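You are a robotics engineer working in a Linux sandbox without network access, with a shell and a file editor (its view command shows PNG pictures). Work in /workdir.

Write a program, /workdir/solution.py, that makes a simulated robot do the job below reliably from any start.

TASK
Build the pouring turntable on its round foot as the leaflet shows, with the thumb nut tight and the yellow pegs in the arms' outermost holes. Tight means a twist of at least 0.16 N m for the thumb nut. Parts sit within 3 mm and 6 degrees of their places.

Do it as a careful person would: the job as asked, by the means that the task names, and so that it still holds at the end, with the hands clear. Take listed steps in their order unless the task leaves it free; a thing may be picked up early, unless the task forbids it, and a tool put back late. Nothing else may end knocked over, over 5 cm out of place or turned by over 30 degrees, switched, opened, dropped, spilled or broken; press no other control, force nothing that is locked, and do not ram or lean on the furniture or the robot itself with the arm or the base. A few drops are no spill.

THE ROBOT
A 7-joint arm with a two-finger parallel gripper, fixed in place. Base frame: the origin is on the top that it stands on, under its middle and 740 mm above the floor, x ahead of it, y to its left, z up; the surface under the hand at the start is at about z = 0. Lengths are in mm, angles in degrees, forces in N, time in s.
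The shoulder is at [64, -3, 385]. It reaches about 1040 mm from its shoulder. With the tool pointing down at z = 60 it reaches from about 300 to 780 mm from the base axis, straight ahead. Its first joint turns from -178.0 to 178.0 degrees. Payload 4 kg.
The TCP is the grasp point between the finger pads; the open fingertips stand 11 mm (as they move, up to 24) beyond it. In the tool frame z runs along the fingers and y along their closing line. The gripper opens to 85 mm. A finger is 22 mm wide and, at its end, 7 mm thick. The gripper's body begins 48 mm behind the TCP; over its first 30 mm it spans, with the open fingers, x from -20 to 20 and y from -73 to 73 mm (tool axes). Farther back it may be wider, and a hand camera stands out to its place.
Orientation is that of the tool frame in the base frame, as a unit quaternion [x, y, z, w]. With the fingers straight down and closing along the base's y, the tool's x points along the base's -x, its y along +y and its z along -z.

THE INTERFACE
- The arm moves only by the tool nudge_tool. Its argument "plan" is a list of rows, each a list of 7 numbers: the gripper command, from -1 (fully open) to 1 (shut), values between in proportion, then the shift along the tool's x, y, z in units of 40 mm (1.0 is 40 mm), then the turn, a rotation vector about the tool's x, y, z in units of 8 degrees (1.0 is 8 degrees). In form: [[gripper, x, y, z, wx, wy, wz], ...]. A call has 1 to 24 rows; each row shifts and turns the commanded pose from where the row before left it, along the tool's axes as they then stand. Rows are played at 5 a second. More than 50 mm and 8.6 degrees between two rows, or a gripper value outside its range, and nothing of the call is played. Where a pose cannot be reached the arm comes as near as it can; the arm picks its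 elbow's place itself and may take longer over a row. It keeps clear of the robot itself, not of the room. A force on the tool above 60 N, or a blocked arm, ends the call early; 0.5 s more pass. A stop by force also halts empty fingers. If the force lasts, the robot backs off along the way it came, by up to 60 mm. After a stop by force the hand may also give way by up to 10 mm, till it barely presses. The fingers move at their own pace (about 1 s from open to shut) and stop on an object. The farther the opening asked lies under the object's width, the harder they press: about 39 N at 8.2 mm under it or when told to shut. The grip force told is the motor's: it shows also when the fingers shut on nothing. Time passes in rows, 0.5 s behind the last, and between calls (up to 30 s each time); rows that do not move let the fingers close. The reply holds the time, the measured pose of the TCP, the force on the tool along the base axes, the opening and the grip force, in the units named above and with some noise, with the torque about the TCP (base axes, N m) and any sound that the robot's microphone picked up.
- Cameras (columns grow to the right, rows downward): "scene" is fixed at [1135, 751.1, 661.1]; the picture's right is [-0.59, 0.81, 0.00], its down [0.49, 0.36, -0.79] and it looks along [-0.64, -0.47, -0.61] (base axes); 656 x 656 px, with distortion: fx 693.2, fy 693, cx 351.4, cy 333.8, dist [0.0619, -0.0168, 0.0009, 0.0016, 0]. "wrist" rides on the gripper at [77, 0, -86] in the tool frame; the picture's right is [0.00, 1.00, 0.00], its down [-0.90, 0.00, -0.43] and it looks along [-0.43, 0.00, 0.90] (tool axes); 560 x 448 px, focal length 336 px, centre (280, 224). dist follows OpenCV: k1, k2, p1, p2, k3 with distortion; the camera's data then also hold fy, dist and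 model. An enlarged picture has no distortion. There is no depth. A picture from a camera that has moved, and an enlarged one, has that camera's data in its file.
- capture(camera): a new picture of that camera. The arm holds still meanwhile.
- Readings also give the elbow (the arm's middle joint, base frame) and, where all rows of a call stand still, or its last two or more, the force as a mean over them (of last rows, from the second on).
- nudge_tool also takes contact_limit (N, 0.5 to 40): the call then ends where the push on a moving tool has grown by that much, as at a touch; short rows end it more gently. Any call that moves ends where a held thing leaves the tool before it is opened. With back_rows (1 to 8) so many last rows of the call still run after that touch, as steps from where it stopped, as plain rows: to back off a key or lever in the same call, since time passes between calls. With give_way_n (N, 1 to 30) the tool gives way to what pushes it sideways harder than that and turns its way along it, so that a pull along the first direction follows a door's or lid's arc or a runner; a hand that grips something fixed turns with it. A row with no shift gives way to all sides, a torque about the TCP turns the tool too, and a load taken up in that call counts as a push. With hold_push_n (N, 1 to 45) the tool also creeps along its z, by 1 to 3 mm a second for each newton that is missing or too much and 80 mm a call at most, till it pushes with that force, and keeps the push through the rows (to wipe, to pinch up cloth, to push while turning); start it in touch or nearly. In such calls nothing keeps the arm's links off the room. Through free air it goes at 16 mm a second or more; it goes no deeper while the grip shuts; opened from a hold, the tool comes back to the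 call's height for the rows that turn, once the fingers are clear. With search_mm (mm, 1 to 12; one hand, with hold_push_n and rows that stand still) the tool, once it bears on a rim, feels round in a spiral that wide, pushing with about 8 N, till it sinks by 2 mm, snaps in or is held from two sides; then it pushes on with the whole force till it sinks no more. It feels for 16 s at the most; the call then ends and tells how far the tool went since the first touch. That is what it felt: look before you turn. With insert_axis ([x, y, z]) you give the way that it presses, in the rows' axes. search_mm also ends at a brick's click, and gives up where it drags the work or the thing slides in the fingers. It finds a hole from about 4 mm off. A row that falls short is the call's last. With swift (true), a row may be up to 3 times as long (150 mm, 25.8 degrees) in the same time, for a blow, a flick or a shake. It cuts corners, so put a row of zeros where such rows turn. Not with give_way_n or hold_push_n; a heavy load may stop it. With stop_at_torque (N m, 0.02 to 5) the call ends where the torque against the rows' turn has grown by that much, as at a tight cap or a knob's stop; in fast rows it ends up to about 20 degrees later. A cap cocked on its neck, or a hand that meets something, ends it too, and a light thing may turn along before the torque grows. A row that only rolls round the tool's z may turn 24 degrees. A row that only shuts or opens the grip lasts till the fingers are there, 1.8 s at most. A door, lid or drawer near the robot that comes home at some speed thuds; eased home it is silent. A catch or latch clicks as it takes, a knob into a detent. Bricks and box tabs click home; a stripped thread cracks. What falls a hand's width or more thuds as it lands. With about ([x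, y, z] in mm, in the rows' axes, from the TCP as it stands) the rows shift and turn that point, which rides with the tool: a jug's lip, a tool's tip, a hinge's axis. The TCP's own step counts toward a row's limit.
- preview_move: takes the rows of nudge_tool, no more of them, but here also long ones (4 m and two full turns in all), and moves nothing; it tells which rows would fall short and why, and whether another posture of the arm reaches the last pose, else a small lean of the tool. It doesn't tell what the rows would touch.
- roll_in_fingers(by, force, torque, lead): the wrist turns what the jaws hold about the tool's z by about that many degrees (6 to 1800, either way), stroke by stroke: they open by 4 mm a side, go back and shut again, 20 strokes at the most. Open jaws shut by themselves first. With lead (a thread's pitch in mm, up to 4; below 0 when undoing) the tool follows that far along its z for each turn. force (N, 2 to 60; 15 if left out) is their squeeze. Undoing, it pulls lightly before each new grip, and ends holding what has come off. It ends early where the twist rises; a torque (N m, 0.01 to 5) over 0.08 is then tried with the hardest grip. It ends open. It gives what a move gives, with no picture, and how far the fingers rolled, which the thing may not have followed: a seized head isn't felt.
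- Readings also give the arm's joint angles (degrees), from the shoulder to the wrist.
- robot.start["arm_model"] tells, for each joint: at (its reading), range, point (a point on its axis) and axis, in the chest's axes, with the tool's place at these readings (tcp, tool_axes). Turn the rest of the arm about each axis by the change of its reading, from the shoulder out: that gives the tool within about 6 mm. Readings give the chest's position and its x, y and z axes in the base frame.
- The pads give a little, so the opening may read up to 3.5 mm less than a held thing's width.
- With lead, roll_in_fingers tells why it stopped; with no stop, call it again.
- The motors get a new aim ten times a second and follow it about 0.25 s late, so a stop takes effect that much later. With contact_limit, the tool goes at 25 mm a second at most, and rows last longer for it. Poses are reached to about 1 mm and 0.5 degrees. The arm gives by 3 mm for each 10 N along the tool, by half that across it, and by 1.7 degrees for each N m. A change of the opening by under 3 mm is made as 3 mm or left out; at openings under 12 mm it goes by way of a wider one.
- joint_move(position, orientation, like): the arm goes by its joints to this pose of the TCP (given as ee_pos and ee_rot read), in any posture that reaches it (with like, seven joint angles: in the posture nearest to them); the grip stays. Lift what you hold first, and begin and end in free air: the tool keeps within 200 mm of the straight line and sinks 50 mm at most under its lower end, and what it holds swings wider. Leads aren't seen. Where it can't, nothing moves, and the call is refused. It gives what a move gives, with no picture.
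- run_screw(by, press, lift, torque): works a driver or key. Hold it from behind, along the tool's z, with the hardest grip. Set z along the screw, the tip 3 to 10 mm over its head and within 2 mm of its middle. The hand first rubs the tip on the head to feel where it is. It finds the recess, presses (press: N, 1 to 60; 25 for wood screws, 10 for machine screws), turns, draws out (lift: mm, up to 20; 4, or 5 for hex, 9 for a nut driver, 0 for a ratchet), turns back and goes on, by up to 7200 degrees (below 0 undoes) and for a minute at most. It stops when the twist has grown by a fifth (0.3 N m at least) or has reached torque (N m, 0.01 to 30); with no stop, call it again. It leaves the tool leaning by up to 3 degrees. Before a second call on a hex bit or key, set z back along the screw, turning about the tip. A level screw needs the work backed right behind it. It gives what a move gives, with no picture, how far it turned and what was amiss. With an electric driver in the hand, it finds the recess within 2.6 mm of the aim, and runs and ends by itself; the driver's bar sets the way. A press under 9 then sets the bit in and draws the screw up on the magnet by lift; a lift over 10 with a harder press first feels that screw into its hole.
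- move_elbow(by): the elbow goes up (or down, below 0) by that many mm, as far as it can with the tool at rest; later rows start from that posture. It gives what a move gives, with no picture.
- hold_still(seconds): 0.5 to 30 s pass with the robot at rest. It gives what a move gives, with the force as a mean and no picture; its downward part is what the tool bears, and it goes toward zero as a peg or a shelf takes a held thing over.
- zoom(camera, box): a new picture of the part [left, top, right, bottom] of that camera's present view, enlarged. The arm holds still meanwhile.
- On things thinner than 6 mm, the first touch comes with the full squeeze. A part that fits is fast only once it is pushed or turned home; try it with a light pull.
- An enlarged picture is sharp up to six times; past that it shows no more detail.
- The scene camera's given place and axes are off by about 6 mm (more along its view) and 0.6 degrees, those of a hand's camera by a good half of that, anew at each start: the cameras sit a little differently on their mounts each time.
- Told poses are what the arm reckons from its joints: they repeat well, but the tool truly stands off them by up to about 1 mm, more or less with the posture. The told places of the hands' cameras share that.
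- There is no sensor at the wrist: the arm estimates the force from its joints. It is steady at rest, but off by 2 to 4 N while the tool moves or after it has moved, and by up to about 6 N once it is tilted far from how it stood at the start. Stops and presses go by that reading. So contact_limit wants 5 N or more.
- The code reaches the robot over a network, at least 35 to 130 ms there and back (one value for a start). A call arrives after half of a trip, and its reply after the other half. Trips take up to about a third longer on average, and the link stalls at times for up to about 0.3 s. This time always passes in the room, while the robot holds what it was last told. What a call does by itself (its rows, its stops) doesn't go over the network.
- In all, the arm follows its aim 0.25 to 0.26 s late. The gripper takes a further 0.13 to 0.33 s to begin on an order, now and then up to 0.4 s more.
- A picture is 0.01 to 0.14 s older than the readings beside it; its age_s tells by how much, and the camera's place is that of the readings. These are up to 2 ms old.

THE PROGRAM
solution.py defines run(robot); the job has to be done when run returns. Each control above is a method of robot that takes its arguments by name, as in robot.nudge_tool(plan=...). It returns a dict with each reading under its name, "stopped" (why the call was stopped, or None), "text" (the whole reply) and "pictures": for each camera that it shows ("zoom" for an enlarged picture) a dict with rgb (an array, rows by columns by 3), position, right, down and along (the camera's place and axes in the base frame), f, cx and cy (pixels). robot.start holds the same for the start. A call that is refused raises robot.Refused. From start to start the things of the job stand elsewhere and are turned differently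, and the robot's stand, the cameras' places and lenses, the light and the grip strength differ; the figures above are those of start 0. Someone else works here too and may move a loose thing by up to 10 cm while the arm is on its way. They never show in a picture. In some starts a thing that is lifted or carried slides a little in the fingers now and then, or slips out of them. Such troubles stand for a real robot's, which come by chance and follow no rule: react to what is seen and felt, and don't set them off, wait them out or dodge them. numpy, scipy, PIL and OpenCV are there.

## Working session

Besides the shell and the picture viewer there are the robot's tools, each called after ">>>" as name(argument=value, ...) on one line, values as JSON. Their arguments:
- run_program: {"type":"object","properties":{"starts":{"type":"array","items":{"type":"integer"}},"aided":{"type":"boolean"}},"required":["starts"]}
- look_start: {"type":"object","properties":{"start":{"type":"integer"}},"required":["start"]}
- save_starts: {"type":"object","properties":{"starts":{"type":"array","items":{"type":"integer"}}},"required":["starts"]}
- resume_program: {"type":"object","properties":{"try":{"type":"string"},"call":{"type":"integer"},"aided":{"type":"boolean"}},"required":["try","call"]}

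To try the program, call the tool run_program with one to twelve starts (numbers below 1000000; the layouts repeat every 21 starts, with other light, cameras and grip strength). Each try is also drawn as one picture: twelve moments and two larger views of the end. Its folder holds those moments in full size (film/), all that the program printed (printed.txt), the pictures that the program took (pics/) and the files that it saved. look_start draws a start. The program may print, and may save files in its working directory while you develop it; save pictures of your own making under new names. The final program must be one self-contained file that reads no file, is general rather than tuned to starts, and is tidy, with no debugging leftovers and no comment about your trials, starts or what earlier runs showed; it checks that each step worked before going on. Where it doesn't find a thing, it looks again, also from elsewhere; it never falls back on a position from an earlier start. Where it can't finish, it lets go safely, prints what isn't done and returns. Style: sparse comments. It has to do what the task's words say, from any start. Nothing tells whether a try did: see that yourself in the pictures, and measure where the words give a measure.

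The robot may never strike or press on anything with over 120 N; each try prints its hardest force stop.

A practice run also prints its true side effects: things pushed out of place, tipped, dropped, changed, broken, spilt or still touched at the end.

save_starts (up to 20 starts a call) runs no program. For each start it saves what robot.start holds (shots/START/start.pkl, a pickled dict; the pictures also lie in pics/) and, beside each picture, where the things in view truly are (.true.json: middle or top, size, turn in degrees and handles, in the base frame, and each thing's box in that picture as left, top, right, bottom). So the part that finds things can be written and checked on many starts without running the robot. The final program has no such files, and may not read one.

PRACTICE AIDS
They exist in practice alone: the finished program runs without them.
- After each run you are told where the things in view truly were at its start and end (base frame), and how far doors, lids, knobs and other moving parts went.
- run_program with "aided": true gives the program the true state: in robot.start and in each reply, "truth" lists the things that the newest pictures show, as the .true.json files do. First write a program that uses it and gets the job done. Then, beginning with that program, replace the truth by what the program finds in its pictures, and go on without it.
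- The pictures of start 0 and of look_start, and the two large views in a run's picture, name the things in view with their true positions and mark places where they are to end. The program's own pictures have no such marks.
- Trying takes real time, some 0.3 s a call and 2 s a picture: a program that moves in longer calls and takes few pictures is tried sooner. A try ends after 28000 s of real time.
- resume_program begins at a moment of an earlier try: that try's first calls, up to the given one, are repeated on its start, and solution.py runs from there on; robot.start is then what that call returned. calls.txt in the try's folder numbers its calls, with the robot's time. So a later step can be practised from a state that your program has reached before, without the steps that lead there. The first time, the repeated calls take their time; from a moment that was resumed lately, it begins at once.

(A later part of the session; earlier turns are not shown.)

View /workdir/runs/012_start9/film.png

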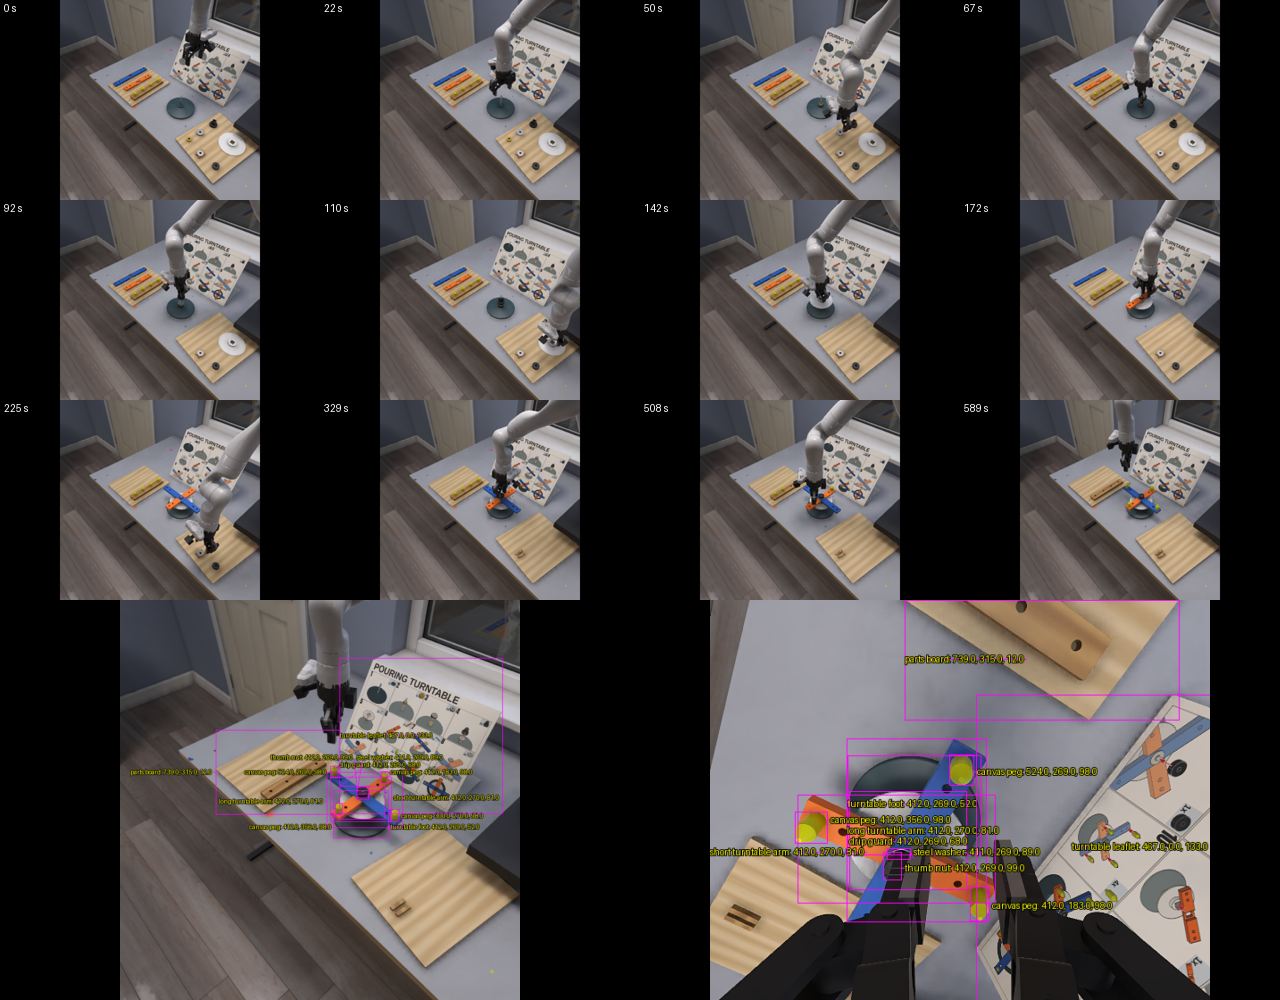

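```bash
cd /workdir; wc -l dev/*.py; cat dev/a_vision.py
```

```text
  396 dev/a_vision.py
  151 dev/b_hand.py
   55 dev/base0.py
  410 dev/c_job.py
   21 dev/chk.py
   32 dev/ex1.py
   23 dev/ex2.py
   54 dev/meas.py
   32 dev/meas2.py
   41 dev/meas3.py
   25 dev/meas4.py
   11 dev/mont.py
   17 dev/t1.py
   14 dev/t2.py
   20 dev/x1.py
   14 dev/x_base.py
   42 dev/z_debug.py
 1358 total
"""Builds the pouring turntable on its foot.

Parts are found by matching their outlines in the wrist camera's pictures. Each
one is measured again in the fingers, set in place by touch, and checked.
Lengths are in mm and angles in degrees. A part's frame lies in the middle of
its top, with z up.
"""
from contextlib import suppress
from dataclasses import dataclass
from typing import Callable

import cv2
import numpy as np
from scipy.optimize import least_squares
from scipy.spatial.transform import Rotation

inv = np.linalg.inv
norm = np.linalg.norm


# ---------------------------------------------------------------- geometry

def rot(vector):
    return Rotation.from_rotvec(vector, degrees=True).as_matrix()


def rotvec(R):
    return Rotation.from_matrix(R).as_rotvec(degrees=True)


def pose(p=(0, 0, 0), R=None):
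    T = np.eye(4)
    T[:3, 3] = p
    if R is not None:
        T[:3, :3] = R
    return T


def upright(p, yaw=0.0):
    return pose(p, rot([0, 0, yaw]))


def shifted(T, by):
    return pose(T[:3, 3] + by, T[:3, :3])


def raised(T, by):
    return shifted(T, [0, 0, by])


def apply(T, points):
    return np.asarray(points, float) @ T[:3, :3].T + T[:3, 3]


def heading(yaw):
    return np.array([np.cos(np.radians(yaw)), np.sin(np.radians(yaw)), 0.0])


def bearing(vector):
    return np.degrees(np.arctan2(vector[1], vector[0]))


def yaw_of(T):
    return bearing(T[:, 0])


def tilt_of(T):
    return np.degrees(np.arccos(np.clip(T[2, 2], -1, 1)))


def lean_of(tool):
    return 180 - tilt_of(tool)


def nearest(angle, to, period):
    """The angle, give or take whole periods, that lies nearest to another."""
    return to + (angle - to + period / 2) % period - period / 2


def pointing(yaw, lean=0.0, toward=0.0):
    """Tool axes: fingers down, camera on the side `yaw`, tips leaning `toward`."""
    return rot(lean * heading(toward - 90)) @ rot([0, 0, yaw]) @ np.diag([1.0, -1, -1])


def fingertip(opening):
    """How far the fingertips stand beyond the TCP."""
    return float(np.interp(opening, [0, 12, 24, 36.5, 50.4, 68, 85.2],
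                           [24.1, 24.4, 24.2, 23.2, 21.0, 16.9, 10.8]))


def gap(a, b):
    """Level distance between two poses."""
    return norm(a[:2, 3] - b[:2, 3])


# ---------------------------------------------------------------- outlines
# An outline maps the camera's place, in the part's frame, to points and tangents.

def ring(radius, z=0.0, x=0.0, y=0.0, side=0):
    """A level circle; side 1 keeps the half that faces the camera, -1 the other."""
    def outline(eye):
        a = np.linspace(0, 2 * np.pi, int(np.clip(radius * 8, 40, 160)), endpoint=False)
        out = np.stack([np.cos(a), np.sin(a), 0 * a], 1)
        out = out[side * (out @ (eye - [x, y, 0])) >= 0]
        return out * radius + [x, y, z], np.cross([0, 0, 1], out)
    return outline


def segments(ends, spacing):
    points, tangents = [], []
    for a, b in np.asarray(ends, float):
        n = max(int(norm(b - a) / spacing), 4)
        points.append(a + (b - a) * np.linspace(0.07, 0.93, n)[:, None])
        tangents.append(np.tile((b - a) / norm(b - a), (n, 1)))
    return np.vstack(points), np.vstack(tangents)


def box(half_x, half_y, z=0.0, x=0.0, y=0.0):
    corners = np.array([[1, 1, 0], [-1, 1, 0], [-1, -1, 0], [1, -1, 0]]) * [half_x, half_y, 0]
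    corners = corners + [x, y, z]
    edges = segments(np.stack([corners, np.roll(corners, 1, 0)], 1), (half_x + half_y) / 30)
    return lambda eye: edges


def flanks(radius, top, bottom):
    """The two lines where an upright cylinder turns out of sight."""
    def outline(eye):
        spread = np.degrees(np.arccos(min(radius / max(norm(eye[:2]), 1e-6), 1)))
        sides = [heading(bearing(eye) + s * spread) * radius for s in (1, -1)]
        return segments([[s + [0, 0, top], s + [0, 0, bottom]] for s in sides], (top - bottom) / 16)
    return outline


def ramp(value, low, high):
    return np.clip((value - low) / (high - low), 0, 1)


# Colour tests take log(R/G), log(B/G) and the brightness against the picture's.
def brass(r, b, light):
    return ramp(light, 0.3, 0.55) * (0.75 + 0.25 * ramp(r - b, 0.05, 0.3))


def pale(r, b, light):
    return ramp(abs(r - b), 0.6, 0.35) * ramp(light, 0.3, 0.55)


def black(r, b, light):
    return ramp(abs(r - b), 0.7, 0.4) * (0.4 + 0.6 * ramp(light, 1.0, 0.65))


def teal(r, b, light):
    return (0.4 + 0.6 * ramp(b - r, 0.0, 0.15)) * ramp(light, 1.1, 0.85)


def orange(r, b, light):
    return ramp(r, 0.2, 0.33)


def blue(r, b, light):
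    return ramp(b - r, 0.3, 0.5)


def any_colour(r, b, light):
    return np.ones_like(r)


def yellow(r, b, light):
    return ramp(-b - 3 * np.maximum(r, 0), 0.25, 0.6)


@dataclass(frozen=True, eq=False)
class Shape:
    name: str
    height: float
    radius: float           # of the piece that a close picture has to show
    colour: Callable
    face: Callable          # points that bear the colour
    outlines: tuple         # level ones, for finding
    extras: tuple = ()      # for measuring only
    symmetry: float = 0     # 0 if round
    width: float = 0        # between the fingers
    grip: float = 0         # fingertips below the top


def peg_holes(*distances):
    return tuple(ring(4.2, x=side * x) for x in distances for side in (1, -1))


BORE = ring(5.3)
SPACER = Shape("brass spacer", 12, 12, brass, ring(8.5), (BORE, ring(11.5)), width=24, grip=10)
BEARING = Shape("thrust bearing", 11, 18, pale, ring(11), (BORE, ring(17.5)), width=36, grip=9)
WASHER = Shape("steel washer", 3, 15, pale, ring(10), (BORE, ring(14.5)), width=30, grip=3.2)
NUT = Shape("thumb nut", 14, 15, black, ring(9), (ring(4.35), ring(14.6)), width=30, grip=11)
HUB = Shape("hub", 37, 26, black, ring(7), (BORE, box(8.1, 8.1), ring(20, -28, side=-1)),
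            (ring(19.5, -27.5, side=1),), symmetry=90, width=18, grip=20)
GUARD = Shape("drip guard", 14, 26, pale, ring(16), (box(9.3, 9.3), ring(19.5)), (ring(62, -12.5),),
              symmetry=90, width=40, grip=9.5)
SHORT = Shape("short arm", 12, 105, orange, box(50, 9),
              (box(9.35, 9.35, -6), box(42, 16, x=58.4), box(42, 16, x=-58.4)),
              peg_holes(62, 87), symmetry=180, width=32, grip=10)
LONG = Shape("long arm", 12, 130, blue, box(70, 12), (box(9.35, 9.35), box(126, 16)),
             peg_holes(87.3, 112.3), symmetry=180, width=32, grip=10)
PEG = Shape("peg", 44, 26, yellow, ring(5, -11), (ring(9, -11, side=-1), ring(9, -33, side=1)),
            (ring(2), flanks(9, -11, -33)), width=18, grip=29)
FOOT = Shape("foot", 104, 85, teal, ring(50, -90), (ring(80, -95),))
CROSS = Shape("crossed arms", 12, 130, blue, box(70, 12),
              (box(126, 16), box(16, 42, y=58.4), box(16, 42, y=-58.4)),
              peg_holes(87.3) + (ring(4.2, y=62), ring(4.2, y=-62)), symmetry=180)
SPINDLE = Shape("spindle", 104, 13, any_colour, ring(2),
                (ring(3), ring(4, -1.3, side=-1), ring(5, -12.9, side=1)), (flanks(4, -2, -11),))
SHANK = Shape("hub's top", 37, 16, black, ring(7), (box(8.1, 8.1), box(9, 9, -1.2)), symmetry=90)
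HOLE = Shape("peg hole", 12, 9, any_colour, ring(2), (ring(4.2),))
RAILS = Shape("rails", 8, 26, any_colour, ring(2), (box(20, 14),), symmetry=180)


# ---------------------------------------------------------------- pictures

MOUNT = pose([77, 0, -86], rot([0, -25.5, 0]) @ rot([0, 0, 90]))


def told_camera(picture):
    axes = np.array([picture["right"], picture["down"], picture["along"]], float).T
    return pose(picture["position"], rot(rotvec(axes)))


@dataclass
class Match:
    pose: np.ndarray
    score: float
    shares: tuple = ()      # of each outline that was seen


class View:
    """A picture from the wrist camera, with the camera's pose."""

    def __init__(self, picture, camera, opening):
        self.picture = picture
        self.camera = camera
        self.f = picture["f"]
        self.centre = np.array([picture["cx"], picture["cy"]]) - 0.5
        self.rgb = picture["rgb"].astype(np.float32)
        self.size = np.array(self.rgb.shape[1::-1])
        self.tones = cv2.GaussianBlur(np.sqrt(self.rgb + 20), (0, 0), 0.9)
        slopes = [cv2.Sobel(self.tones, cv2.CV_32F, *d, scale=1 / 8) for d in ((1, 0), (0, 1))]
        slope = np.sqrt(sum((s ** 2).sum(2) for s in slopes))
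        self.noise = max(float(np.median(slope[slope > 1e-4])), 0.008) if slope.max() > 1e-4 else 1.0
        self.light = float(np.percentile(self.rgb.mean(2), 70)) + 6
        self.clear = self._clear_of_fingers(opening)

    def _clear_of_fingers(self, opening):
        mask = np.ones(self.rgb.shape[:2], np.float32)
        tool = told_camera(self.picture) @ inv(MOUNT)
        tool[:3, 3] += self.camera[:3, 3] - self.picture["position"]
        tip, half = fingertip(opening), opening / 2
        for side in (1, -1):
            corners = [[x, side * y, z] for z, reach, out in ((tip, 11, 8), (tip - 40, 18, 45), (-60, 20, 60))
                       for x in (reach, -reach) for y in (half + 1, half + out)]
            hull = cv2.convexHull(self.project(apply(tool, corners)).astype(np.int32))
            cv2.fillConvexPoly(mask, hull, 0)
        return mask

    def project(self, points):
        v = (np.asarray(points) - self.camera[:3, 3]) @ self.camera[:3, :3]
        return self.centre + self.f * v[..., :2] / np.maximum(v[..., 2:], 1)

    def pixel_size(self, point):
        return norm(point - self.camera[:3, 3]) / self.f

    @staticmethod
    def sample(image, pixels):
        pixels = pixels.astype(np.float32)
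        return cv2.remap(image, pixels[..., 0], pixels[..., 1], cv2.INTER_LINEAR)

    def flatten(self, image, T, z, half, step):
        """The picture redrawn on the plane at height z of frame T."""
        K = np.array([[self.f, 0, self.centre[0]], [0, self.f, self.centre[1]], [0, 0, 1]])
        grid = np.array([[step, 0, -half * step], [0, step, -half * step], [0, 0, z], [0, 0, 1]])
        H = K @ (inv(self.camera) @ T)[:3] @ grid
        return cv2.warpPerspective(image, H, (2 * half + 1,) * 2,
                                   flags=cv2.INTER_LINEAR | cv2.WARP_INVERSE_MAP)

    def _edge_field(self, T, z, half, step):
        """Edge directions on a plane, as doubled angles, of length 1 at clear edges."""
        zoom = step / self.pixel_size(T[:3, 3])
        tones = cv2.GaussianBlur(self.tones, (0, 0), zoom / 2) if zoom > 1.5 else self.tones
        flat = self.flatten(tones, T, z, half, step)
        seen = cv2.erode(self.flatten(self.clear, T, z, half, step), np.ones((5, 5))) > 0.99
        gx, gy = (cv2.Sobel(flat, cv2.CV_32F, *d, scale=1 / 8) for d in ((1, 0), (0, 1)))
        xx, yy, xy = ((a * b).sum(2) for a, b in ((gx, gx), (gy, gy), (gx, gy)))
        floor = (3 * np.sqrt(np.median((xx + yy)[seen])) + 0.01) ** 2 if seen.any() else 1
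        weight = seen / (xx + yy + floor)
        return [(c * weight).astype(np.float32) for c in (yy - xx, -2 * xy)]

    def scan(self, shape, T, reach, turn=180, count=1):
        """The best places for a shape within `reach` and `turn` of T, in T's plane."""
        eye = apply(inv(T), self.camera[:3, 3])
        outlines = [o(eye) for o in shape.outlines]
        face = shape.face(eye)[0]
        extent = max(norm(p[:, :2], axis=1).max() for p, _ in outlines)
        step = max(0.8 * self.pixel_size(T[:3, 3]), extent / 90, extent * reach / 15000, reach / 330, 0.15)
        margin, inner = int(extent / step) + 2, int(reach / step) + 1
        half = margin + inner
        fields = {z: self._edge_field(T, z, half, step) for z in {round(p[0, 2], 1) for p, _ in outlines}}
        rgb = cv2.GaussianBlur(self.flatten(self.rgb, T, face[0, 2], half, step), (0, 0), 1) + 6
        tint = shape.colour(np.log(rgb[..., 0] / rgb[..., 1]), np.log(rgb[..., 2] / rgb[..., 1]),
                            rgb.mean(2) / self.light).astype(np.float32)

        def correlate(image, points, values):
            stamp = np.zeros((2 * margin + 1,) * 2, np.float32)
            col, row = np.round(points[:, :2] / step + margin).astype(int).T
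            np.add.at(stamp, (row, col), values / len(points))
            return cv2.matchTemplate(image, stamp, cv2.TM_CCORR)

        yaws = [0.0]
        if shape.symmetry:
            span = min(turn, shape.symmetry / 2)
            lever = extent if shape.symmetry == 180 else 12
            yaws = np.linspace(-span, span, 2 * int(span / np.degrees(2 * step / lever)) + 3)
        best = np.full((2 * inner + 1,) * 2, -1, np.float32)
        best_yaw = np.zeros_like(best)
        for yaw in yaws:
            R = rot([0, 0, yaw])
            score = 1.0
            for outline in shape.outlines:
                points, tangents = (v @ R.T for v in outline(R.T @ eye))
                doubled = 2 * np.arctan2(tangents[:, 1], tangents[:, 0])
                cos, sin = fields[round(points[0, 2], 1)]
                agreement = correlate(cos, points, np.cos(doubled)) + correlate(sin, points, np.sin(doubled))
                score = score * np.maximum(agreement, 0.05)
            score = score ** (1 / len(outlines)) * correlate(tint, face @ R.T, 1.0)
            best_yaw[score > best] = yaw
            best = np.maximum(best, score)
        matches = []
        for _ in range(count):
            row, col = np.unravel_index(best.argmax(), best.shape)
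            place = upright([(col - inner) * step, (row - inner) * step, 0], best_yaw[row, col])
            matches.append(Match(T @ place, float(best[row, col])))
            cv2.circle(best, (int(col), int(row)), int(max(shape.width, 20) / step), -1, -1)
        return matches

    def _edges(self, points, tangents, reach):
        """For each model point: the edge across its outline, the normal there, and if one was found."""
        pixels = self.project(points)
        along = self.project(points + 0.05 * tangents) - pixels
        along /= norm(along, axis=1, keepdims=True) + 1e-9
        normals = along[:, ::-1] * [1, -1]
        steps = np.arange(-reach - 1, reach + 1.01, 0.5)
        lines = pixels[:, None] + normals[:, None] * steps[:, None]
        profile = sum(self.sample(self.tones, lines + s * along[:, None]) for s in (-1.5, 0, 1.5)) / 3
        slope = norm(profile[:, 2:] - profile[:, :-2], axis=2)
        left, mid, right = slope[:, :-2], slope[:, 1:-1], slope[:, 2:]
        offsets = steps[2:-2]
        peaks = (mid >= left) & (mid > right) & (mid > 2.2 * self.noise)
        k = (peaks * np.sqrt(mid) * np.exp(-(offsets / reach) ** 2)).argmax(1)
        i = np.arange(len(k))
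        bend = np.minimum(left[i, k] - 2 * mid[i, k] + right[i, k], -1e-9)
        offset = offsets[k] + np.clip(0.25 * (left[i, k] - right[i, k]) / bend, -0.25, 0.25)
        visible = self.sample(self.clear, pixels[:, None])[:, 0] > 0.5
        visible &= ((pixels > reach + 4) & (pixels < self.size - reach - 5)).all(1)
        return pixels + normals * offset[:, None], normals, visible, visible & peaks[i, k]

    def fit(self, shape, T, shift, turn, prior=None, reach=1.5, axes=None):
        """Draws a shape from T onto the edges. `shift` and `turn` tell how far,
        along and about `axes`, it is likely to lie from the prior pose."""
        prior = T if prior is None else prior
        axes = np.eye(3) if axes is None else axes
        sigma = np.maximum(np.r_[shift, turn], 1e-4)
        size = self.pixel_size(T[:3, 3])

        def placed(x):
            return pose(prior[:3, 3] + axes @ x[:3], rot(axes @ x[3:]) @ prior[:3, :3])

        x = np.r_[axes.T @ (T[:3, 3] - prior[:3, 3]), axes.T @ rotvec(T[:3, :3] @ prior[:3, :3].T)]
        for span in (reach, reach, 0.7, 0.4, 0.25, 0.25):
            span = round(max(span / size, 2.5))
            T = placed(x)
            eye = apply(inv(T), self.camera[:3, 3])
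            outlines = [o(eye) for o in shape.outlines + shape.extras]
            points, tangents = (np.vstack(v) for v in zip(*outlines))
            edges, normals, visible, found = self._edges(apply(T, points), tangents @ T[:3, :3].T, span)

            def misses(x):
                return ((self.project(apply(placed(x), points)) - edges) * normals).sum(1)

            for _ in range(4):
                miss = misses(x)
                J = np.stack([(misses(x + d) - miss) / 0.01 for d in np.eye(6) * 0.01], 1)
                weight = found * 0.5 / (1 + (miss / max(span / 4, 0.7)) ** 2) ** 2
                x = x - np.linalg.solve(J.T @ (J * weight[:, None]) + np.diag(sigma ** -2),
                                        J.T @ (weight * miss) + x / sigma ** 2)
        hit = found & (abs(misses(x)) < 0.7 + 0.14 / size)
        cuts = np.cumsum([len(p) for p, _ in outlines])[:-1]
        shares = tuple(h.sum() / v.sum() if v.mean() > 0.15 else np.nan
                       for h, v in zip(np.split(hit, cuts), np.split(visible, cuts)))
        score = 0.0 if visible.sum() < 30 or np.isnan(shares).all() else float(np.nanmean(shares))
        return Match(placed(x), score, shares)
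```

```bash
cd /workdir; cat dev/b_hand.py; cat dev/z_debug.py; cat dev/mk.sh
```

```text
# ---------------------------------------------------------------- the hand

class Trouble(Exception):
    """A step that could not be done."""


class Hand:
    """Moves the tool to poses in the base frame and takes its pictures."""

    def __init__(self, robot):
        self.robot = robot
        self.command = -1.0
        self.mount_error = np.eye(4)
        self.offsets = []
        self.read(robot.start)
        self.aim = self.pose
        self.lens = robot.start["pictures"]["wrist"]
        model = robot.start["arm_model"]
        shoulder, elbow, wrist = (np.array(model["point"][i]) for i in (1, 3, 5))
        self.shoulder = np.r_[model["point"][0][:2], shoulder[2]] + robot.start["chest position"]
        self.upper_arm, self.forearm = norm(elbow - shoulder), norm(wrist - elbow)
        self.length = norm(model["tcp"] - wrist)

    def read(self, reply):
        """Takes in a reply; tells why the move fell short, if it did."""
        self.reply = reply
        self.pose = pose(reply["ee_pos"], Rotation.from_quat(reply["ee_rot"]).as_matrix())
        self.opening = reply["gripper_width"]
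        self.joints = reply["joint angles"]
        return reply["stopped"] or ("out of reach" if "out of reach" in reply["text"] else None)

    def outward(self, point):
        return bearing(point[:3] - self.shoulder)

    def wrist(self, T):
        return apply(T, [0, 0, -self.length]) - self.shoulder

    def reaches(self, T):
        return norm(self.wrist(T)) < self.upper_arm + self.forearm - 16

    def bend(self, T):
        """The wrist's bend in the arm's plane. Where it passes zero, the wrist flips over."""
        wrist = self.wrist(T)
        span = norm(wrist)
        cosine = (self.forearm ** 2 + span ** 2 - self.upper_arm ** 2) / (2 * self.forearm * span)
        forearm = np.arcsin(np.clip(cosine, -1, 1)) + np.arcsin(wrist[2] / span)
        return np.degrees(forearm - np.arctan2(T[:3, 2] @ heading(bearing(wrist)), -T[2, 2]))

    def comfortable(self, tip, yaw, beyond=0.0):
        """The pose, leaning no more than it must, whose point `beyond` the TCP is at `tip`."""
        out = self.outward(tip)
        near = self.reaches(pose(tip + [0, 0, beyond], pointing(yaw)))
        toward = nearest(yaw, out + 180, 180) if near else out
        for lean in np.arange(0, 18 if near else 50, 0.5):
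            T = pose(tip, pointing(yaw, lean, toward)) @ pose([0, 0, -beyond])
            if self.reaches(T) and self.bend(T) > 9:
                break
        return T

    def path(self, start, goal, twist, step):
        """Poses up to the goal, and the wrist's twist there; it turns away from its stop."""
        yaws = [nearest(yaw_of(T), self.outward(T[:, 3]) + by, 360) for T, by in ((start, twist), (goal, 0))]
        leans = [rot([0, 0, -yaw]) @ T[:3, :3] for yaw, T in zip(yaws, (start, goal))]
        swing, way = rotvec(leans[1] @ leans[0].T), goal[:3, 3] - start[:3, 3]
        if abs(nearest(yaws[1] - yaws[0], 0, 360)) < 5:
            yaws[1] = nearest(yaws[1], yaws[0], 360)
        count = int(max(norm(way) / step, (abs(yaws[1] - yaws[0]) + norm(swing)) / 8)) + 1
        poses = [pose(start[:3, 3] + t * way,
                      rot([0, 0, yaws[0] + t * (yaws[1] - yaws[0])]) @ rot(t * swing) @ leans[0])
                 for t in np.linspace(0, 1, count + 1)[1:]]
        return poses, yaws[1] - self.outward(goal[:, 3])

    def play(self, poses, **options):
        """Runs through the poses; tells why it stopped, if it did."""
        for first in range(0, len(poses), 24):
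            chain = [self.aim] + poses[first:first + 24]
            steps = [inv(a) @ b for a, b in zip(chain, chain[1:])]
            plan = [[self.command, *map(float, s[:3, 3] / 40), *map(float, rotvec(s[:3, :3]) / 8)]
                    for s in steps]
            stopped = self.read(self.robot.nudge_tool(plan=plan, **options))
            self.aim = chain[-1]
            if stopped:
                self.aim = self.pose
                if "row's line" in stopped:
                    way = chain[-1][:3, 3] - chain[0][:3, 3]
                    row = min(chain, key=lambda T: norm(T[:3, 3] - self.pose[:3, 3]))
                    self.aim = shifted(row, way * (way @ (self.pose - row)[:3, 3]) / max(way @ way, 1e-6))
                return stopped
        return None

    def feel(self, *goals, step=40.0, settle=0, **options):
        """Moves through the goals; tells why it stopped, if it did."""
        poses, twist = [self.aim], self.joints[6]
        for goal in goals:
            more, twist = self.path(poses[-1], goal, twist, step)
            poses += more
        return self.play(poses[1:] + poses[-1:] * settle, **options)

    def move(self, *goals, **options):
        stopped = self.feel(*goals, **options)
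        if stopped:
            raise Trouble(f"the hand did not get there ({stopped})")
        if options.get("settle"):
            self.trim()

    def trim(self):
        """Takes up the difference between where the resting tool is and where it was sent."""
        error = self.pose[:3, 3] - self.aim[:3, 3]
        twist = rotvec(self.pose[:3, :3] @ self.aim[:3, :3].T)
        self.aim = pose(self.aim[:3, 3] + 0.7 * error, rot(0.5 * twist) @ self.aim[:3, :3])

    def flipped(self):
        return abs(self.joints[4]) > 100 or self.joints[5] < -5

    def unflip(self, place):
        """Brings the wrist back to its usual side, at a place in free air."""
        out = self.outward(place)
        T = pose(place, pointing(out))
        self.read(self.robot.joint_move(position=[float(v) for v in place],
                                        orientation=Rotation.from_matrix(T[:3, :3]).as_quat().tolist(),
                                        like=[float(out), 15.0, 0.0, 115.0, 0.0, 45.0, 0.0]))
        self.aim = self.pose

    def set_opening(self, opening):
        self.command = float(np.clip(1 - opening / 42.5, -1, 1))

    def grip(self, opening):
        self.set_opening(opening)
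        self.play([self.aim])

    def look(self, point=None, radius=0.0):
        """A picture, enlarged to `radius` round a point if one is given."""
        if point is None:
            picture = self.robot.capture(camera="wrist")["pictures"]["wrist"]
        else:
            size = np.array(self.lens["rgb"].shape[1::-1])
            v = apply(inv(self.pose @ MOUNT @ self.mount_error), point)
            depth = max(v[2], 20)
            middle = [self.lens["cx"], self.lens["cy"]] + self.lens["f"] * v[:2] / depth
            half = size / 2 * np.clip(self.lens["f"] * radius / depth / (size[1] / 2), 1 / 6, 0.9)
            middle = np.clip(middle, half, size - half)
            corners = [int(round(c)) for c in np.r_[middle - half, middle + half]]
            picture = self.robot.zoom(camera="wrist", box=corners)["pictures"]["zoom"]
        told = told_camera(picture)
        self.offsets.append(self.pose[:3, 3] - (told @ inv(MOUNT))[:3, 3])
        told = shifted(told, np.median(self.offsets, axis=0))
        view = View(picture, told @ self.mount_error, self.opening)
        view.told, view.tool = told, told @ inv(MOUNT)
        return view


# ---- debug hooks
import pickle as _pk, time as _time
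from PIL import Image as _Im
np.set_printoptions(suppress=True, linewidth=220, precision=2)
_n = [0]
_log = open('log.txt', 'a')
_t0 = _time.time()
def _w(*a):
    _log.write(' '.join(str(x) for x in a) + '\n'); _log.flush()
def note(*a):
    _w('*', *a)
_print = print
def print(*a):
    _w('PRINT', *a); _print(*a)
_fit, _scan, _look, _read = View.fit, View.scan, Hand.look, Hand.read
def _look2(self, *a, **k):
    v = _look(self, *a, **k); _n[0] += 1; v.n = _n[0]; v.k = 0
    _pk.dump(dict(picture=v.picture, camera=v.camera, tool=v.tool, told=v.told, opening=self.opening, truth=self.reply.get('truth')), open(f'v{v.n:03d}.pkl', 'wb'))
    _w(f'  [v{v.n} t={self.reply["t"]} real={_time.time() - _t0:.0f} off={self.offsets[-1]} noise={v.noise:.3f} light={v.light:.0f}]')
    return v
def _fit2(self, shape, T, *a, **k):
    m = _fit(self, shape, T, *a, **k)
    _w(f'    fit v{self.n} {shape.name}: {m.pose[:3,3]} yaw {yaw_of(m.pose):.1f} tilt {tilt_of(m.pose):.1f} score {m.score:.2f} {np.array(m.shares)}')
    im = self.picture['rgb'].copy(); eye = apply(inv(m.pose), self.camera[:3, 3])
    for o in shape.outlines + shape.extras:
        for u in self.project(apply(m.pose, o(eye)[0])):
            if 0 <= u[0] < im.shape[1] - 1 and 0 <= u[1] < im.shape[0] - 1: cv2.circle(im, (int(round(u[0])), int(round(u[1]))), 1, (255, 0, 255), -1)
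    cv2.putText(im, f'v{self.n} {shape.name} {m.score:.2f}', (5, 22), 0, .8, (0, 255, 0), 2)
    _Im.fromarray(im).save(f'o{self.n:03d}.jpg', quality=85)
    return m
def _scan2(self, shape, *a, **k):
    ms = _scan(self, shape, *a, **k)
    _w(f'    scan v{self.n} {shape.name}:', ' '.join(f'{m.pose[:3,3].round(0)}@{yaw_of(m.pose):.0f}={m.score:.2f}' for m in ms))
    return ms
def _read2(self, reply):
    r = _read(self, reply)
    extra = [l for l in reply['text'].split('\n') if not l.startswith(('t:', 'ee_', 'ft_', 'torque', 'gripper_', 'joint', 'elbow', 'chest', 'mean force'))]
    _w('  >> t', reply['t'], reply['ee_pos'], f'yaw {yaw_of(self.pose):.0f} F', reply['ft_force'], 'w', reply['gripper_width'], 'j', [int(j) for j in self.joints], ('!! ' + str([e[:170] for e in extra])) if extra else '')
    return r
View.fit, View.scan, Hand.look, Hand.read = _fit2, _scan2, _look2, _read2
cd /workdir; cat dev/a_vision.py dev/b_hand.py dev/c_job.py > solution.py; [ "$1" = final ] || cat dev/z_debug.py >> solution.py; python3 -m py_compile solution.py; date
```

```bash
cd /workdir; cat dev/c_job.py
```

```text
# ---------------------------------------------------------------- the job

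STACK = (SPACER, BEARING, HUB, GUARD, SHORT, LONG, WASHER, NUT)
ARMS = (SHORT, LONG)
SEATS = {SPACER: 40.0, BEARING: 51.0, HUB: 88.0, GUARD: 75.0, SHORT: 87.0, LONG: 87.0,
         WASHER: 91.0, NUT: 106.0, PEG: 120.0}          # heights of the parts' tops when in place
PEG_HOLES = ((0, 87.0), (0, -87.0), (112.3, 0), (-112.3, 0))    # in the long arm's frame
PIN = 11.0                  # length of a peg's pin
BOARD, RACK, RAIL = 9.0, 12.0, 17.0     # heights at which loose parts stand
STAND = (120.0, 216.0)      # corner of the robot's plate, which overhangs the table
PALM = 42.0                 # room between the fingers, behind the TCP
CRUISE = 175.0
ARM_HOLD = 32.0             # the arms are held this far from their middles
FIXED = (0, 0, 0)
SURVEYS = (((560, 320, 90), (230, 340, 90)),
           ((600, 300, 20), (400, 420, 90), (190, 400, 120)),
           ((520, 170, -40), (330, 300, 160), (130, 380, 60)))


def locate_camera(sights, axis):
    """The camera's error on its mount and the spindle's top, from views and where each shows that top."""
    def misses(x):
        out = []
        for view, seen in sights:
            v = apply(inv(view.told @ pose(x[:3], rot(x[3:6]))), x[6:])
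            out += list((v - seen * v[2] / seen[2])[:2] / 0.12)
        return np.r_[out, x[:3] / [3.5, 3.5, 7], x[3:6] / 0.35, (x[8] - FOOT.height) / 0.4]

    x = np.r_[np.zeros(6), axis[:3, 3]]
    for _ in range(3):
        x = least_squares(misses, x).x
        for i, (view, _) in enumerate(sights):
            view.camera = view.told @ pose(x[:3], rot(x[3:6]))
            top = view.fit(SPINDLE, pose(x[6:]), (5, 5, 0), FIXED, reach=0.8).pose
            sights[i] = view, apply(inv(view.camera), top[:3, 3])
    result = least_squares(misses, x)
    note("calibration", result.x.round(2), (result.fun[:8] * 0.12).round(2))
    if abs(result.fun[:2 * len(sights)]).max() > 3:
        raise Trouble("the sights of the spindle do not agree")
    return pose(result.x[:3], rot(result.x[3:6])), pose(result.x[6:])


class Builder:
    def __init__(self, robot):
        self.robot = robot
        self.hand = Hand(robot)
        self.views = []
        self.axis = None        # the spindle's top
        self.held = None        # the held part's pose in the tool frame
        self.placed = {}
        self.pegs_in = 0
        self.calibrated = self.foot_lost = False

    def travel(self, goal):
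        hand = self.hand
        if hand.flipped():
            hand.move(raised(hand.aim, max(CRUISE - hand.aim[2, 3], 0)))
            place = hand.shoulder * [1, 1, 0] + 330 * heading(hand.outward(hand.aim[:, 3])) + [0, 0, 260]
            hand.move(pose(place, hand.aim[:3, :3]))
            hand.unflip(place)
        top = max(hand.aim[2, 3], goal[2, 3], CRUISE if gap(hand.aim, goal) > 60 else 0)
        ways = []
        for end in (hand.aim, goal):
            if top - end[2, 3] > 1:
                ways.append(raised(end, top - end[2, 3]))
        hand.move(*ways, goal, settle=3)

    # ---- finding things

    def survey(self, places):
        self.views, self.taken = [], []
        if self.held is None:
            self.hand.set_opening(85)
        for x, y, yaw in places:
            self.travel(pose([x, y, 325], pointing(yaw)))
            self.views.append(self.hand.look())

    def candidates(self, shape, top):
        found = []
        for view in self.views:
            middle = view.tool[:3, 3] - 30 * view.tool[:3, 0]
            found += view.scan(shape, pose([middle[0], middle[1], top]), 360, count=8 if shape is PEG else 2)
        distinct = []
        for match in sorted(found, key=lambda m: -m.score):
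            if match.score > 0.35 and all(gap(match.pose, other) > 15 for other in distinct):
                distinct.append(match.pose)
        return distinct

    def see_spindle(self, reach=10):
        view = self.hand.look(self.axis[:3, 3] - [0, 0, 5], SPINDLE.radius + reach / 2)
        start = view.scan(SPINDLE, self.axis, reach)[0]
        match = view.fit(SPINDLE, start.pose, (9, 9, 0 if self.calibrated else 6), FIXED, reach=0.8)
        if start.score < 0.4 or match.score < 0.45:
            self.foot_lost = True
            raise Trouble("the spindle is not where it was")
        self.axis = pose([*match.pose[:2, 3], FOOT.height])
        return view, apply(inv(view.camera), match.pose[:3, 3])

    def find_foot(self):
        for places in SURVEYS:
            self.survey(places)
            for self.axis in self.candidates(FOOT, FOOT.height)[:2]:
                self.travel(pose(self.axis[:3, 3] + [0, 0, 140], pointing(90)))
                with suppress(Trouble):
                    sight = self.see_spindle(18)
                    self.foot_lost = False
                    return sight
        raise Trouble("the foot was not found")

    def calibrate(self):
        """Finds the camera's true place on the hand from several sights of the spindle."""
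        sights = [self.find_foot()]
        axis = self.axis
        for yaw in (170, 80, -10):
            self.axis = axis
            self.travel(pose(axis[:3, 3] + [0, 0, 35], pointing(yaw)))
            sights.append(self.see_spindle(18))
        self.hand.mount_error, self.axis = locate_camera(sights, axis)
        self.calibrated = True
        for view in self.views:
            view.camera = view.told @ self.hand.mount_error

    def measure(self, shape, guess, reach=14):
        """The part's pose from a close picture, or None if it is not there."""
        if shape in ARMS:
            view = self.hand.look()
        else:
            view = self.hand.look(guess[:3, 3] - [0, 0, shape.height / 3], shape.radius + 0.7 * reach)
        turn = (0, 0, 5 if shape.symmetry else 0)
        start = view.scan(shape, guess, reach, turn=12 if shape in ARMS else 45)[0]
        match = view.fit(shape, start.pose, (5, 5, 5), turn)
        if match.score < 0.6:
            return None
        for level in (0, BOARD, RACK if shape is PEG else RAIL):
            off = level + shape.height - match.pose[2, 3]
            if abs(off) < 1.5:
                ray = match.pose[:3, 3] - view.camera[:3, 3]
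                match = view.fit(shape, shifted(match.pose, ray * off / ray[2]), (5, 5, 0.2), turn)
                break
        self.close_view = view
        return match.pose

    def close_look(self, shape, guess):
        T = self.grasp_pose(shape, guess)
        self.hand.set_opening(85 if shape in ARMS else shape.width + 30)
        height = 95 if gap(T, self.axis) > self.stack_radius() + 75 else CRUISE
        self.travel(raised(T, max(height - T[2, 3], 45)))
        return self.measure(shape, guess)

    def stack_radius(self):
        return 130 if SHORT in self.placed else 62 if GUARD in self.placed else 20

    def find(self, shape):
        top = shape.height + (RAIL if shape is WASHER else RACK if shape is PEG else BOARD)
        for places in (None,) + SURVEYS:
            if places:
                self.survey(places)
            guesses = [g for g in self.candidates(shape, top) if all(gap(g, t) > 12 for t in self.taken)]
            for guess in guesses[:3 if places else 1]:
                if shape in ARMS and lean_of(self.grasp_pose(shape, guess)) > 10:
                    guess = self.pull_in(shape, guess)
                part = self.close_look(shape, guess)
                if part is not None and gap(part, self.axis) > 10:
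                    return part
        raise Trouble(f"the {shape.name} was not found")

    # ---- picking up

    def grasp_pose(self, shape, part, yaw=None):
        hand = self.hand
        tip = part[:3, 3] - [0, 0, shape.grip]
        if yaw is None:
            yaw = hand.outward(tip)
        if shape is HUB:
            yaw = nearest(yaw_of(part), yaw, 90)
        if shape in ARMS:
            yaw = nearest(yaw_of(part), yaw + 70, 180)
            tip = tip - ARM_HOLD * heading(yaw)
        T = hand.comfortable(tip, yaw, fingertip(shape.width))
        dip = 11 * abs(T[2, 0]) + (shape.width / 2 + 9) * abs(T[2, 1])
        return raised(T, max(dip - 1, 0))

    def pull_in(self, shape, part):
        """Slides an arm that lies too far out for a straight grip toward the robot."""
        hand = self.hand
        across = nearest(yaw_of(part) + 90, hand.outward(part[:3, 3]), 180)
        out = heading(across)
        need = 0
        while lean_of(self.grasp_pose(shape, shifted(part, -need * out))) > 3 and need < 95:
            need += 5
        corner = part[:3, 3] + out * (shape.width / 2 + 13) - [0, 0, 9]
        for lean in range(10, 50):
            behind = pose(corner, pointing(across, lean, across)) @ pose([11, 0, -fingertip(60)])
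            if hand.reaches(behind):
                break
        hand.set_opening(60)
        self.travel(shifted(behind, -50 * behind[:3, 2] + [0, 0, 10]))
        hand.move(raised(behind, 14), behind, step=10, contact_limit=8)
        hand.move(shifted(behind, -(need + 7) * out), step=10)
        hand.move(shifted(hand.aim, 8 * out), shifted(hand.aim, 8 * out + [0, 0, 50]))
        return shifted(part, -need * out)

    def holds(self, shape):
        return self.hand.command == 1 and -4 < self.hand.opening - shape.width < 2.5

    def pick(self, shape):
        hand = self.hand
        part = self.find(shape)
        yaw = None
        if shape is WASHER and part[2, 3] > RAIL:
            rails = self.close_view.scan(RAILS, raised(part, -shape.height), 3)[0]
            yaw = nearest(yaw_of(rails.pose) + 90, hand.outward(part[:, 3]) - 30, 180)
        T = self.grasp_pose(shape, part, yaw)
        hand.set_opening(shape.width + 10)
        hand.move(raised(T, min(shape.grip + 8, 35)), settle=2)
        hand.move(T, step=8, settle=1, contact_limit=8)
        hand.grip(0)
        note("picked", shape.name, hand.opening, (hand.pose[:3, 3] - T[:3, 3]).round(2), "lean", round(lean_of(T), 1), "bend", round(hand.bend(T), 1))
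        if not self.holds(shape):
            raise Trouble(f"the fingers missed the {shape.name}")
        self.taken.append(part)
        held = inv(hand.pose) @ part
        up = held[:3, 2] * [1, 0, 1]
        held[:3, :3] = rot(np.degrees(np.cross(held[:3, 2], up / norm(up)))) @ held[:3, :3]
        held[1, 3] = 0
        self.held = held
        lift = raised(hand.aim, 25)
        hand.move(lift, step=10)
        overlap = STAND[1] + 12 + (62 if shape is GUARD else shape.radius) - part[1, 3]
        if overlap > 0 and part[0, 3] < STAND[0] + 75:
            hand.move(shifted(lift, [0, overlap, 0]), step=20)

    # ---- putting in place

    def see_held(self, shape):
        """Measures how the part lies in the fingers."""
        hand = self.hand
        middle = apply(hand.pose @ self.held, [0, 0, -shape.height / 2 if shape in (PEG, HUB) else 0])
        view = hand.look(middle, min(shape.radius, 40) + 6)
        expected = view.tool @ self.held
        axes = view.tool[:3, :3]
        yaw = 3 if shape.symmetry else 0
        start = view.scan(shape, expected, 6, turn=4)[0]
        match = view.fit(shape, start.pose, (3, 1, 3), (1, 3, yaw), prior=expected, axes=axes)
        if tilt_of(inv(expected) @ match.pose) < 2:
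            match = view.fit(shape, match.pose, (3, 1, 3), (0.1, 0.1, yaw), prior=expected, axes=axes, reach=0.7)
        held = inv(view.tool) @ match.pose
        note("held", shape.name, "expected", self.held[:3, 3].round(2), "moved", (held - self.held)[:3, 3].round(2),
             rotvec(held[:3, :3] @ self.held[:3, :3].T).round(2), round(match.score, 2))
        self.held = held

    def tool_for(self, shape, seat, yaw):
        """The tool's pose, turned to about `yaw`, that puts the held part at `seat`."""
        turn = yaw - yaw_of(seat @ inv(self.held))
        if shape.symmetry:
            turn = round(turn / shape.symmetry) * shape.symmetry
        return seat @ upright([0, 0, 0], turn) @ inv(self.held)

    def expected_seat(self, shape):
        out = self.hand.outward(self.axis[:, 3])
        if shape is PEG:
            return self.peg_seat(self.pegs_in)
        yaw = out + 45
        if shape in (GUARD, SHORT):
            yaw = nearest(yaw_of(self.placed[HUB]), yaw, 90)
        if shape is LONG:
            yaw = yaw_of(self.placed[SHORT]) + 90
        return upright([*self.axis[:2, 3], SEATS[shape]], yaw)

    def peg_seat(self, index):
        hole = apply(self.placed[LONG], [*PEG_HOLES[index], 0])
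        return pose([hole[0], hole[1], SEATS[PEG]])

    def see_cross(self):
        """Looks how the arms are turned on the spindle."""
        view = self.hand.look()
        guess = upright([*self.axis[:2, 3], SEATS[LONG]], yaw_of(self.placed[LONG]))
        start = view.scan(CROSS, guess, 3, turn=90)[0]
        match = view.fit(CROSS, start.pose, (1, 1, 1), (0.3, 0.3, 5), prior=pose(guess[:3, 3], start.pose[:3, :3]))
        if match.score < 0.5:
            raise Trouble("the arms are not where they were")
        self.placed[LONG] = match.pose

    def see_seat(self, shape):
        """Looks where the held part has to go."""
        hand = self.hand
        if shape is PEG:
            hole = raised(self.expected_seat(PEG), PIN - PEG.height)
            view = hand.look(hole[:3, 3], 14)
            match = view.fit(HOLE, view.scan(HOLE, hole, 8)[0].pose, (5, 5, 0), FIXED, reach=0.8)
            if match.score < 0.5:
                raise Trouble("the peg's hole was not seen")
            return raised(match.pose, PEG.height - PIN)
        self.see_spindle()
        seat = self.expected_seat(shape)
        if shape in (GUARD, SHORT, LONG):
            guess = upright([*self.axis[:2, 3], SEATS[HUB]], yaw_of(seat))
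            view = hand.look(guess[:3, 3], 24)
            start = view.scan(SHANK, guess, 1)[0].pose
            shank = view.fit(SHANK, start, (0.3, 0.3, 0.3), (0, 0, 5), prior=pose(guess[:3, 3], start[:3, :3]), reach=0.7).pose
            note("shank", (shank - guess)[:3, 3].round(2), round(yaw_of(shank) - yaw_of(guess), 2))
            seat = upright([*shank[:2, 3], SEATS[shape]], yaw_of(shank))
        return seat

    def lower(self, shape, seat, T):
        """Lowers the held part till it rests on its seat. Where it catches, it is
        lifted a little and turned or shifted. Tells the seat as it was taken."""
        hand = self.hand
        short = max(self.axis[2, 3] - PALM - T[2, 3], 0)
        for i in range(9):
            if shape in (GUARD, SHORT, LONG, PEG):
                change = pose(0.45 * (i > 0) * heading(135 * i))
            else:
                change = upright([0, 0, 0], (i + 1) // 2 * (-1) ** i * 10.5)
            goal = seat @ change @ inv(seat) @ T
            if i:
                clear = hand.pose[2, 3] - T[2, 3] + 5
                hand.move(raised(hand.aim, 5), raised(goal, clear), step=3, settle=2)
            stopped = hand.feel(raised(goal, short or -2), step=4, settle=1, contact_limit=6)
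            left = hand.pose[2, 3] - T[2, 3] - short
            note("down", shape.name, i, "left", (hand.pose - goal)[:3, 3].round(2), "short", round(short, 1), bool(stopped))
            if left < (10 if shape is NUT else 1.5):
                return seat @ change
        raise Trouble(f"the {shape.name} did not go down")

    def put(self, shape):
        hand = self.hand
        seat = self.expected_seat(shape)
        yaw = hand.outward(seat[:, 3]) + (0 if shape is PEG else 30)
        if shape is PEG:
            entry = PIN
            T = self.tool_for(shape, seat, yaw)
            if hand.bend(T) < 9:
                yaw += 90
        else:
            entry = self.axis[2, 3] - seat[2, 3] + shape.height
        if shape is LONG:
            yaw -= 60
        T = raised(self.tool_for(shape, seat, yaw), entry + 12)
        aside = [0, 42, 0] if shape in ARMS else [-(80 if shape is GUARD else 22 if shape is PEG else shape.radius + 12), 0, 0]
        self.travel(shifted(T, T[:3, :3] @ aside * [1, 1, 0]))
        if not self.holds(shape):
            raise Trouble(f"the {shape.name} left the fingers")
        self.see_held(shape)
        seat = self.see_seat(shape)
        T = self.tool_for(shape, seat, yaw)
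        hand.move(raised(T, entry + 8), settle=3)
        hand.move(raised(T, entry + 2), step=3, settle=2)
        note("entry error", (hand.pose - T)[:2, 3].round(2), rotvec(hand.pose[:3, :3] @ T[:3, :3].T).round(2))
        seat = self.lower(shape, seat, T)
        if shape is NUT:
            self.tighten()
        hand.grip(shape.width + 10)
        self.held = None
        hand.move(raised(hand.aim, max(150 - hand.aim[2, 3], 45)), step=20, settle=2)
        view = hand.look(apply(seat, [0, 0, -15 if shape is PEG else 0]), min(shape.radius, 60) + 10)
        start = view.scan(shape, seat, 4, turn=45)[0]
        match = view.fit(shape, start.pose, (0.3, 0.3, 5), (1, 1, 5 if shape.symmetry else 0), prior=seat)
        note("placed", shape.name, (match.pose - seat)[:3, 3].round(2), rotvec(match.pose[:3, :3] @ seat[:3, :3].T).round(2), round(match.score, 2))
        self.placed[shape] = match.pose

    def tighten(self):
        hand = self.hand
        for _ in range(6):
            stopped = hand.read(self.robot.roll_in_fingers(by=1800, force=15, torque=0.22, lead=1.25))
            hand.aim = hand.pose
            if stopped:
                break

    def recover(self, shape):
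        hand = self.hand
        if not self.holds(shape):
            self.held = None
            self.views = []
            hand.grip(max(hand.opening, shape.width) + 10)
        hand.feel(raised(hand.aim, max(CRUISE - hand.aim[2, 3], 0)), step=20)

    def install(self, shape):
        for _ in range(6):
            try:
                if not self.calibrated:
                    self.calibrate()
                if self.foot_lost:
                    self.find_foot()
                if shape is PEG:
                    self.travel(pose(self.axis[:3, 3] + [0, 0, 190], pointing(60)))
                    self.see_cross()
                if self.held is None:
                    self.pick(shape)
                return self.put(shape)
            except Trouble as trouble:
                print(f"{shape.name}: {trouble}")
                self.recover(shape)
        raise Trouble(f"the {shape.name} is not in place")

    def build(self):
        for shape in STACK:
            self.install(shape)
        for self.pegs_in in range(len(PEG_HOLES)):
            self.install(PEG)
        self.travel(raised(self.hand.aim, 80))


def run(robot):
    try:
        Builder(robot).build()
    except Trouble as trouble:
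        print("Not done:", trouble)
```

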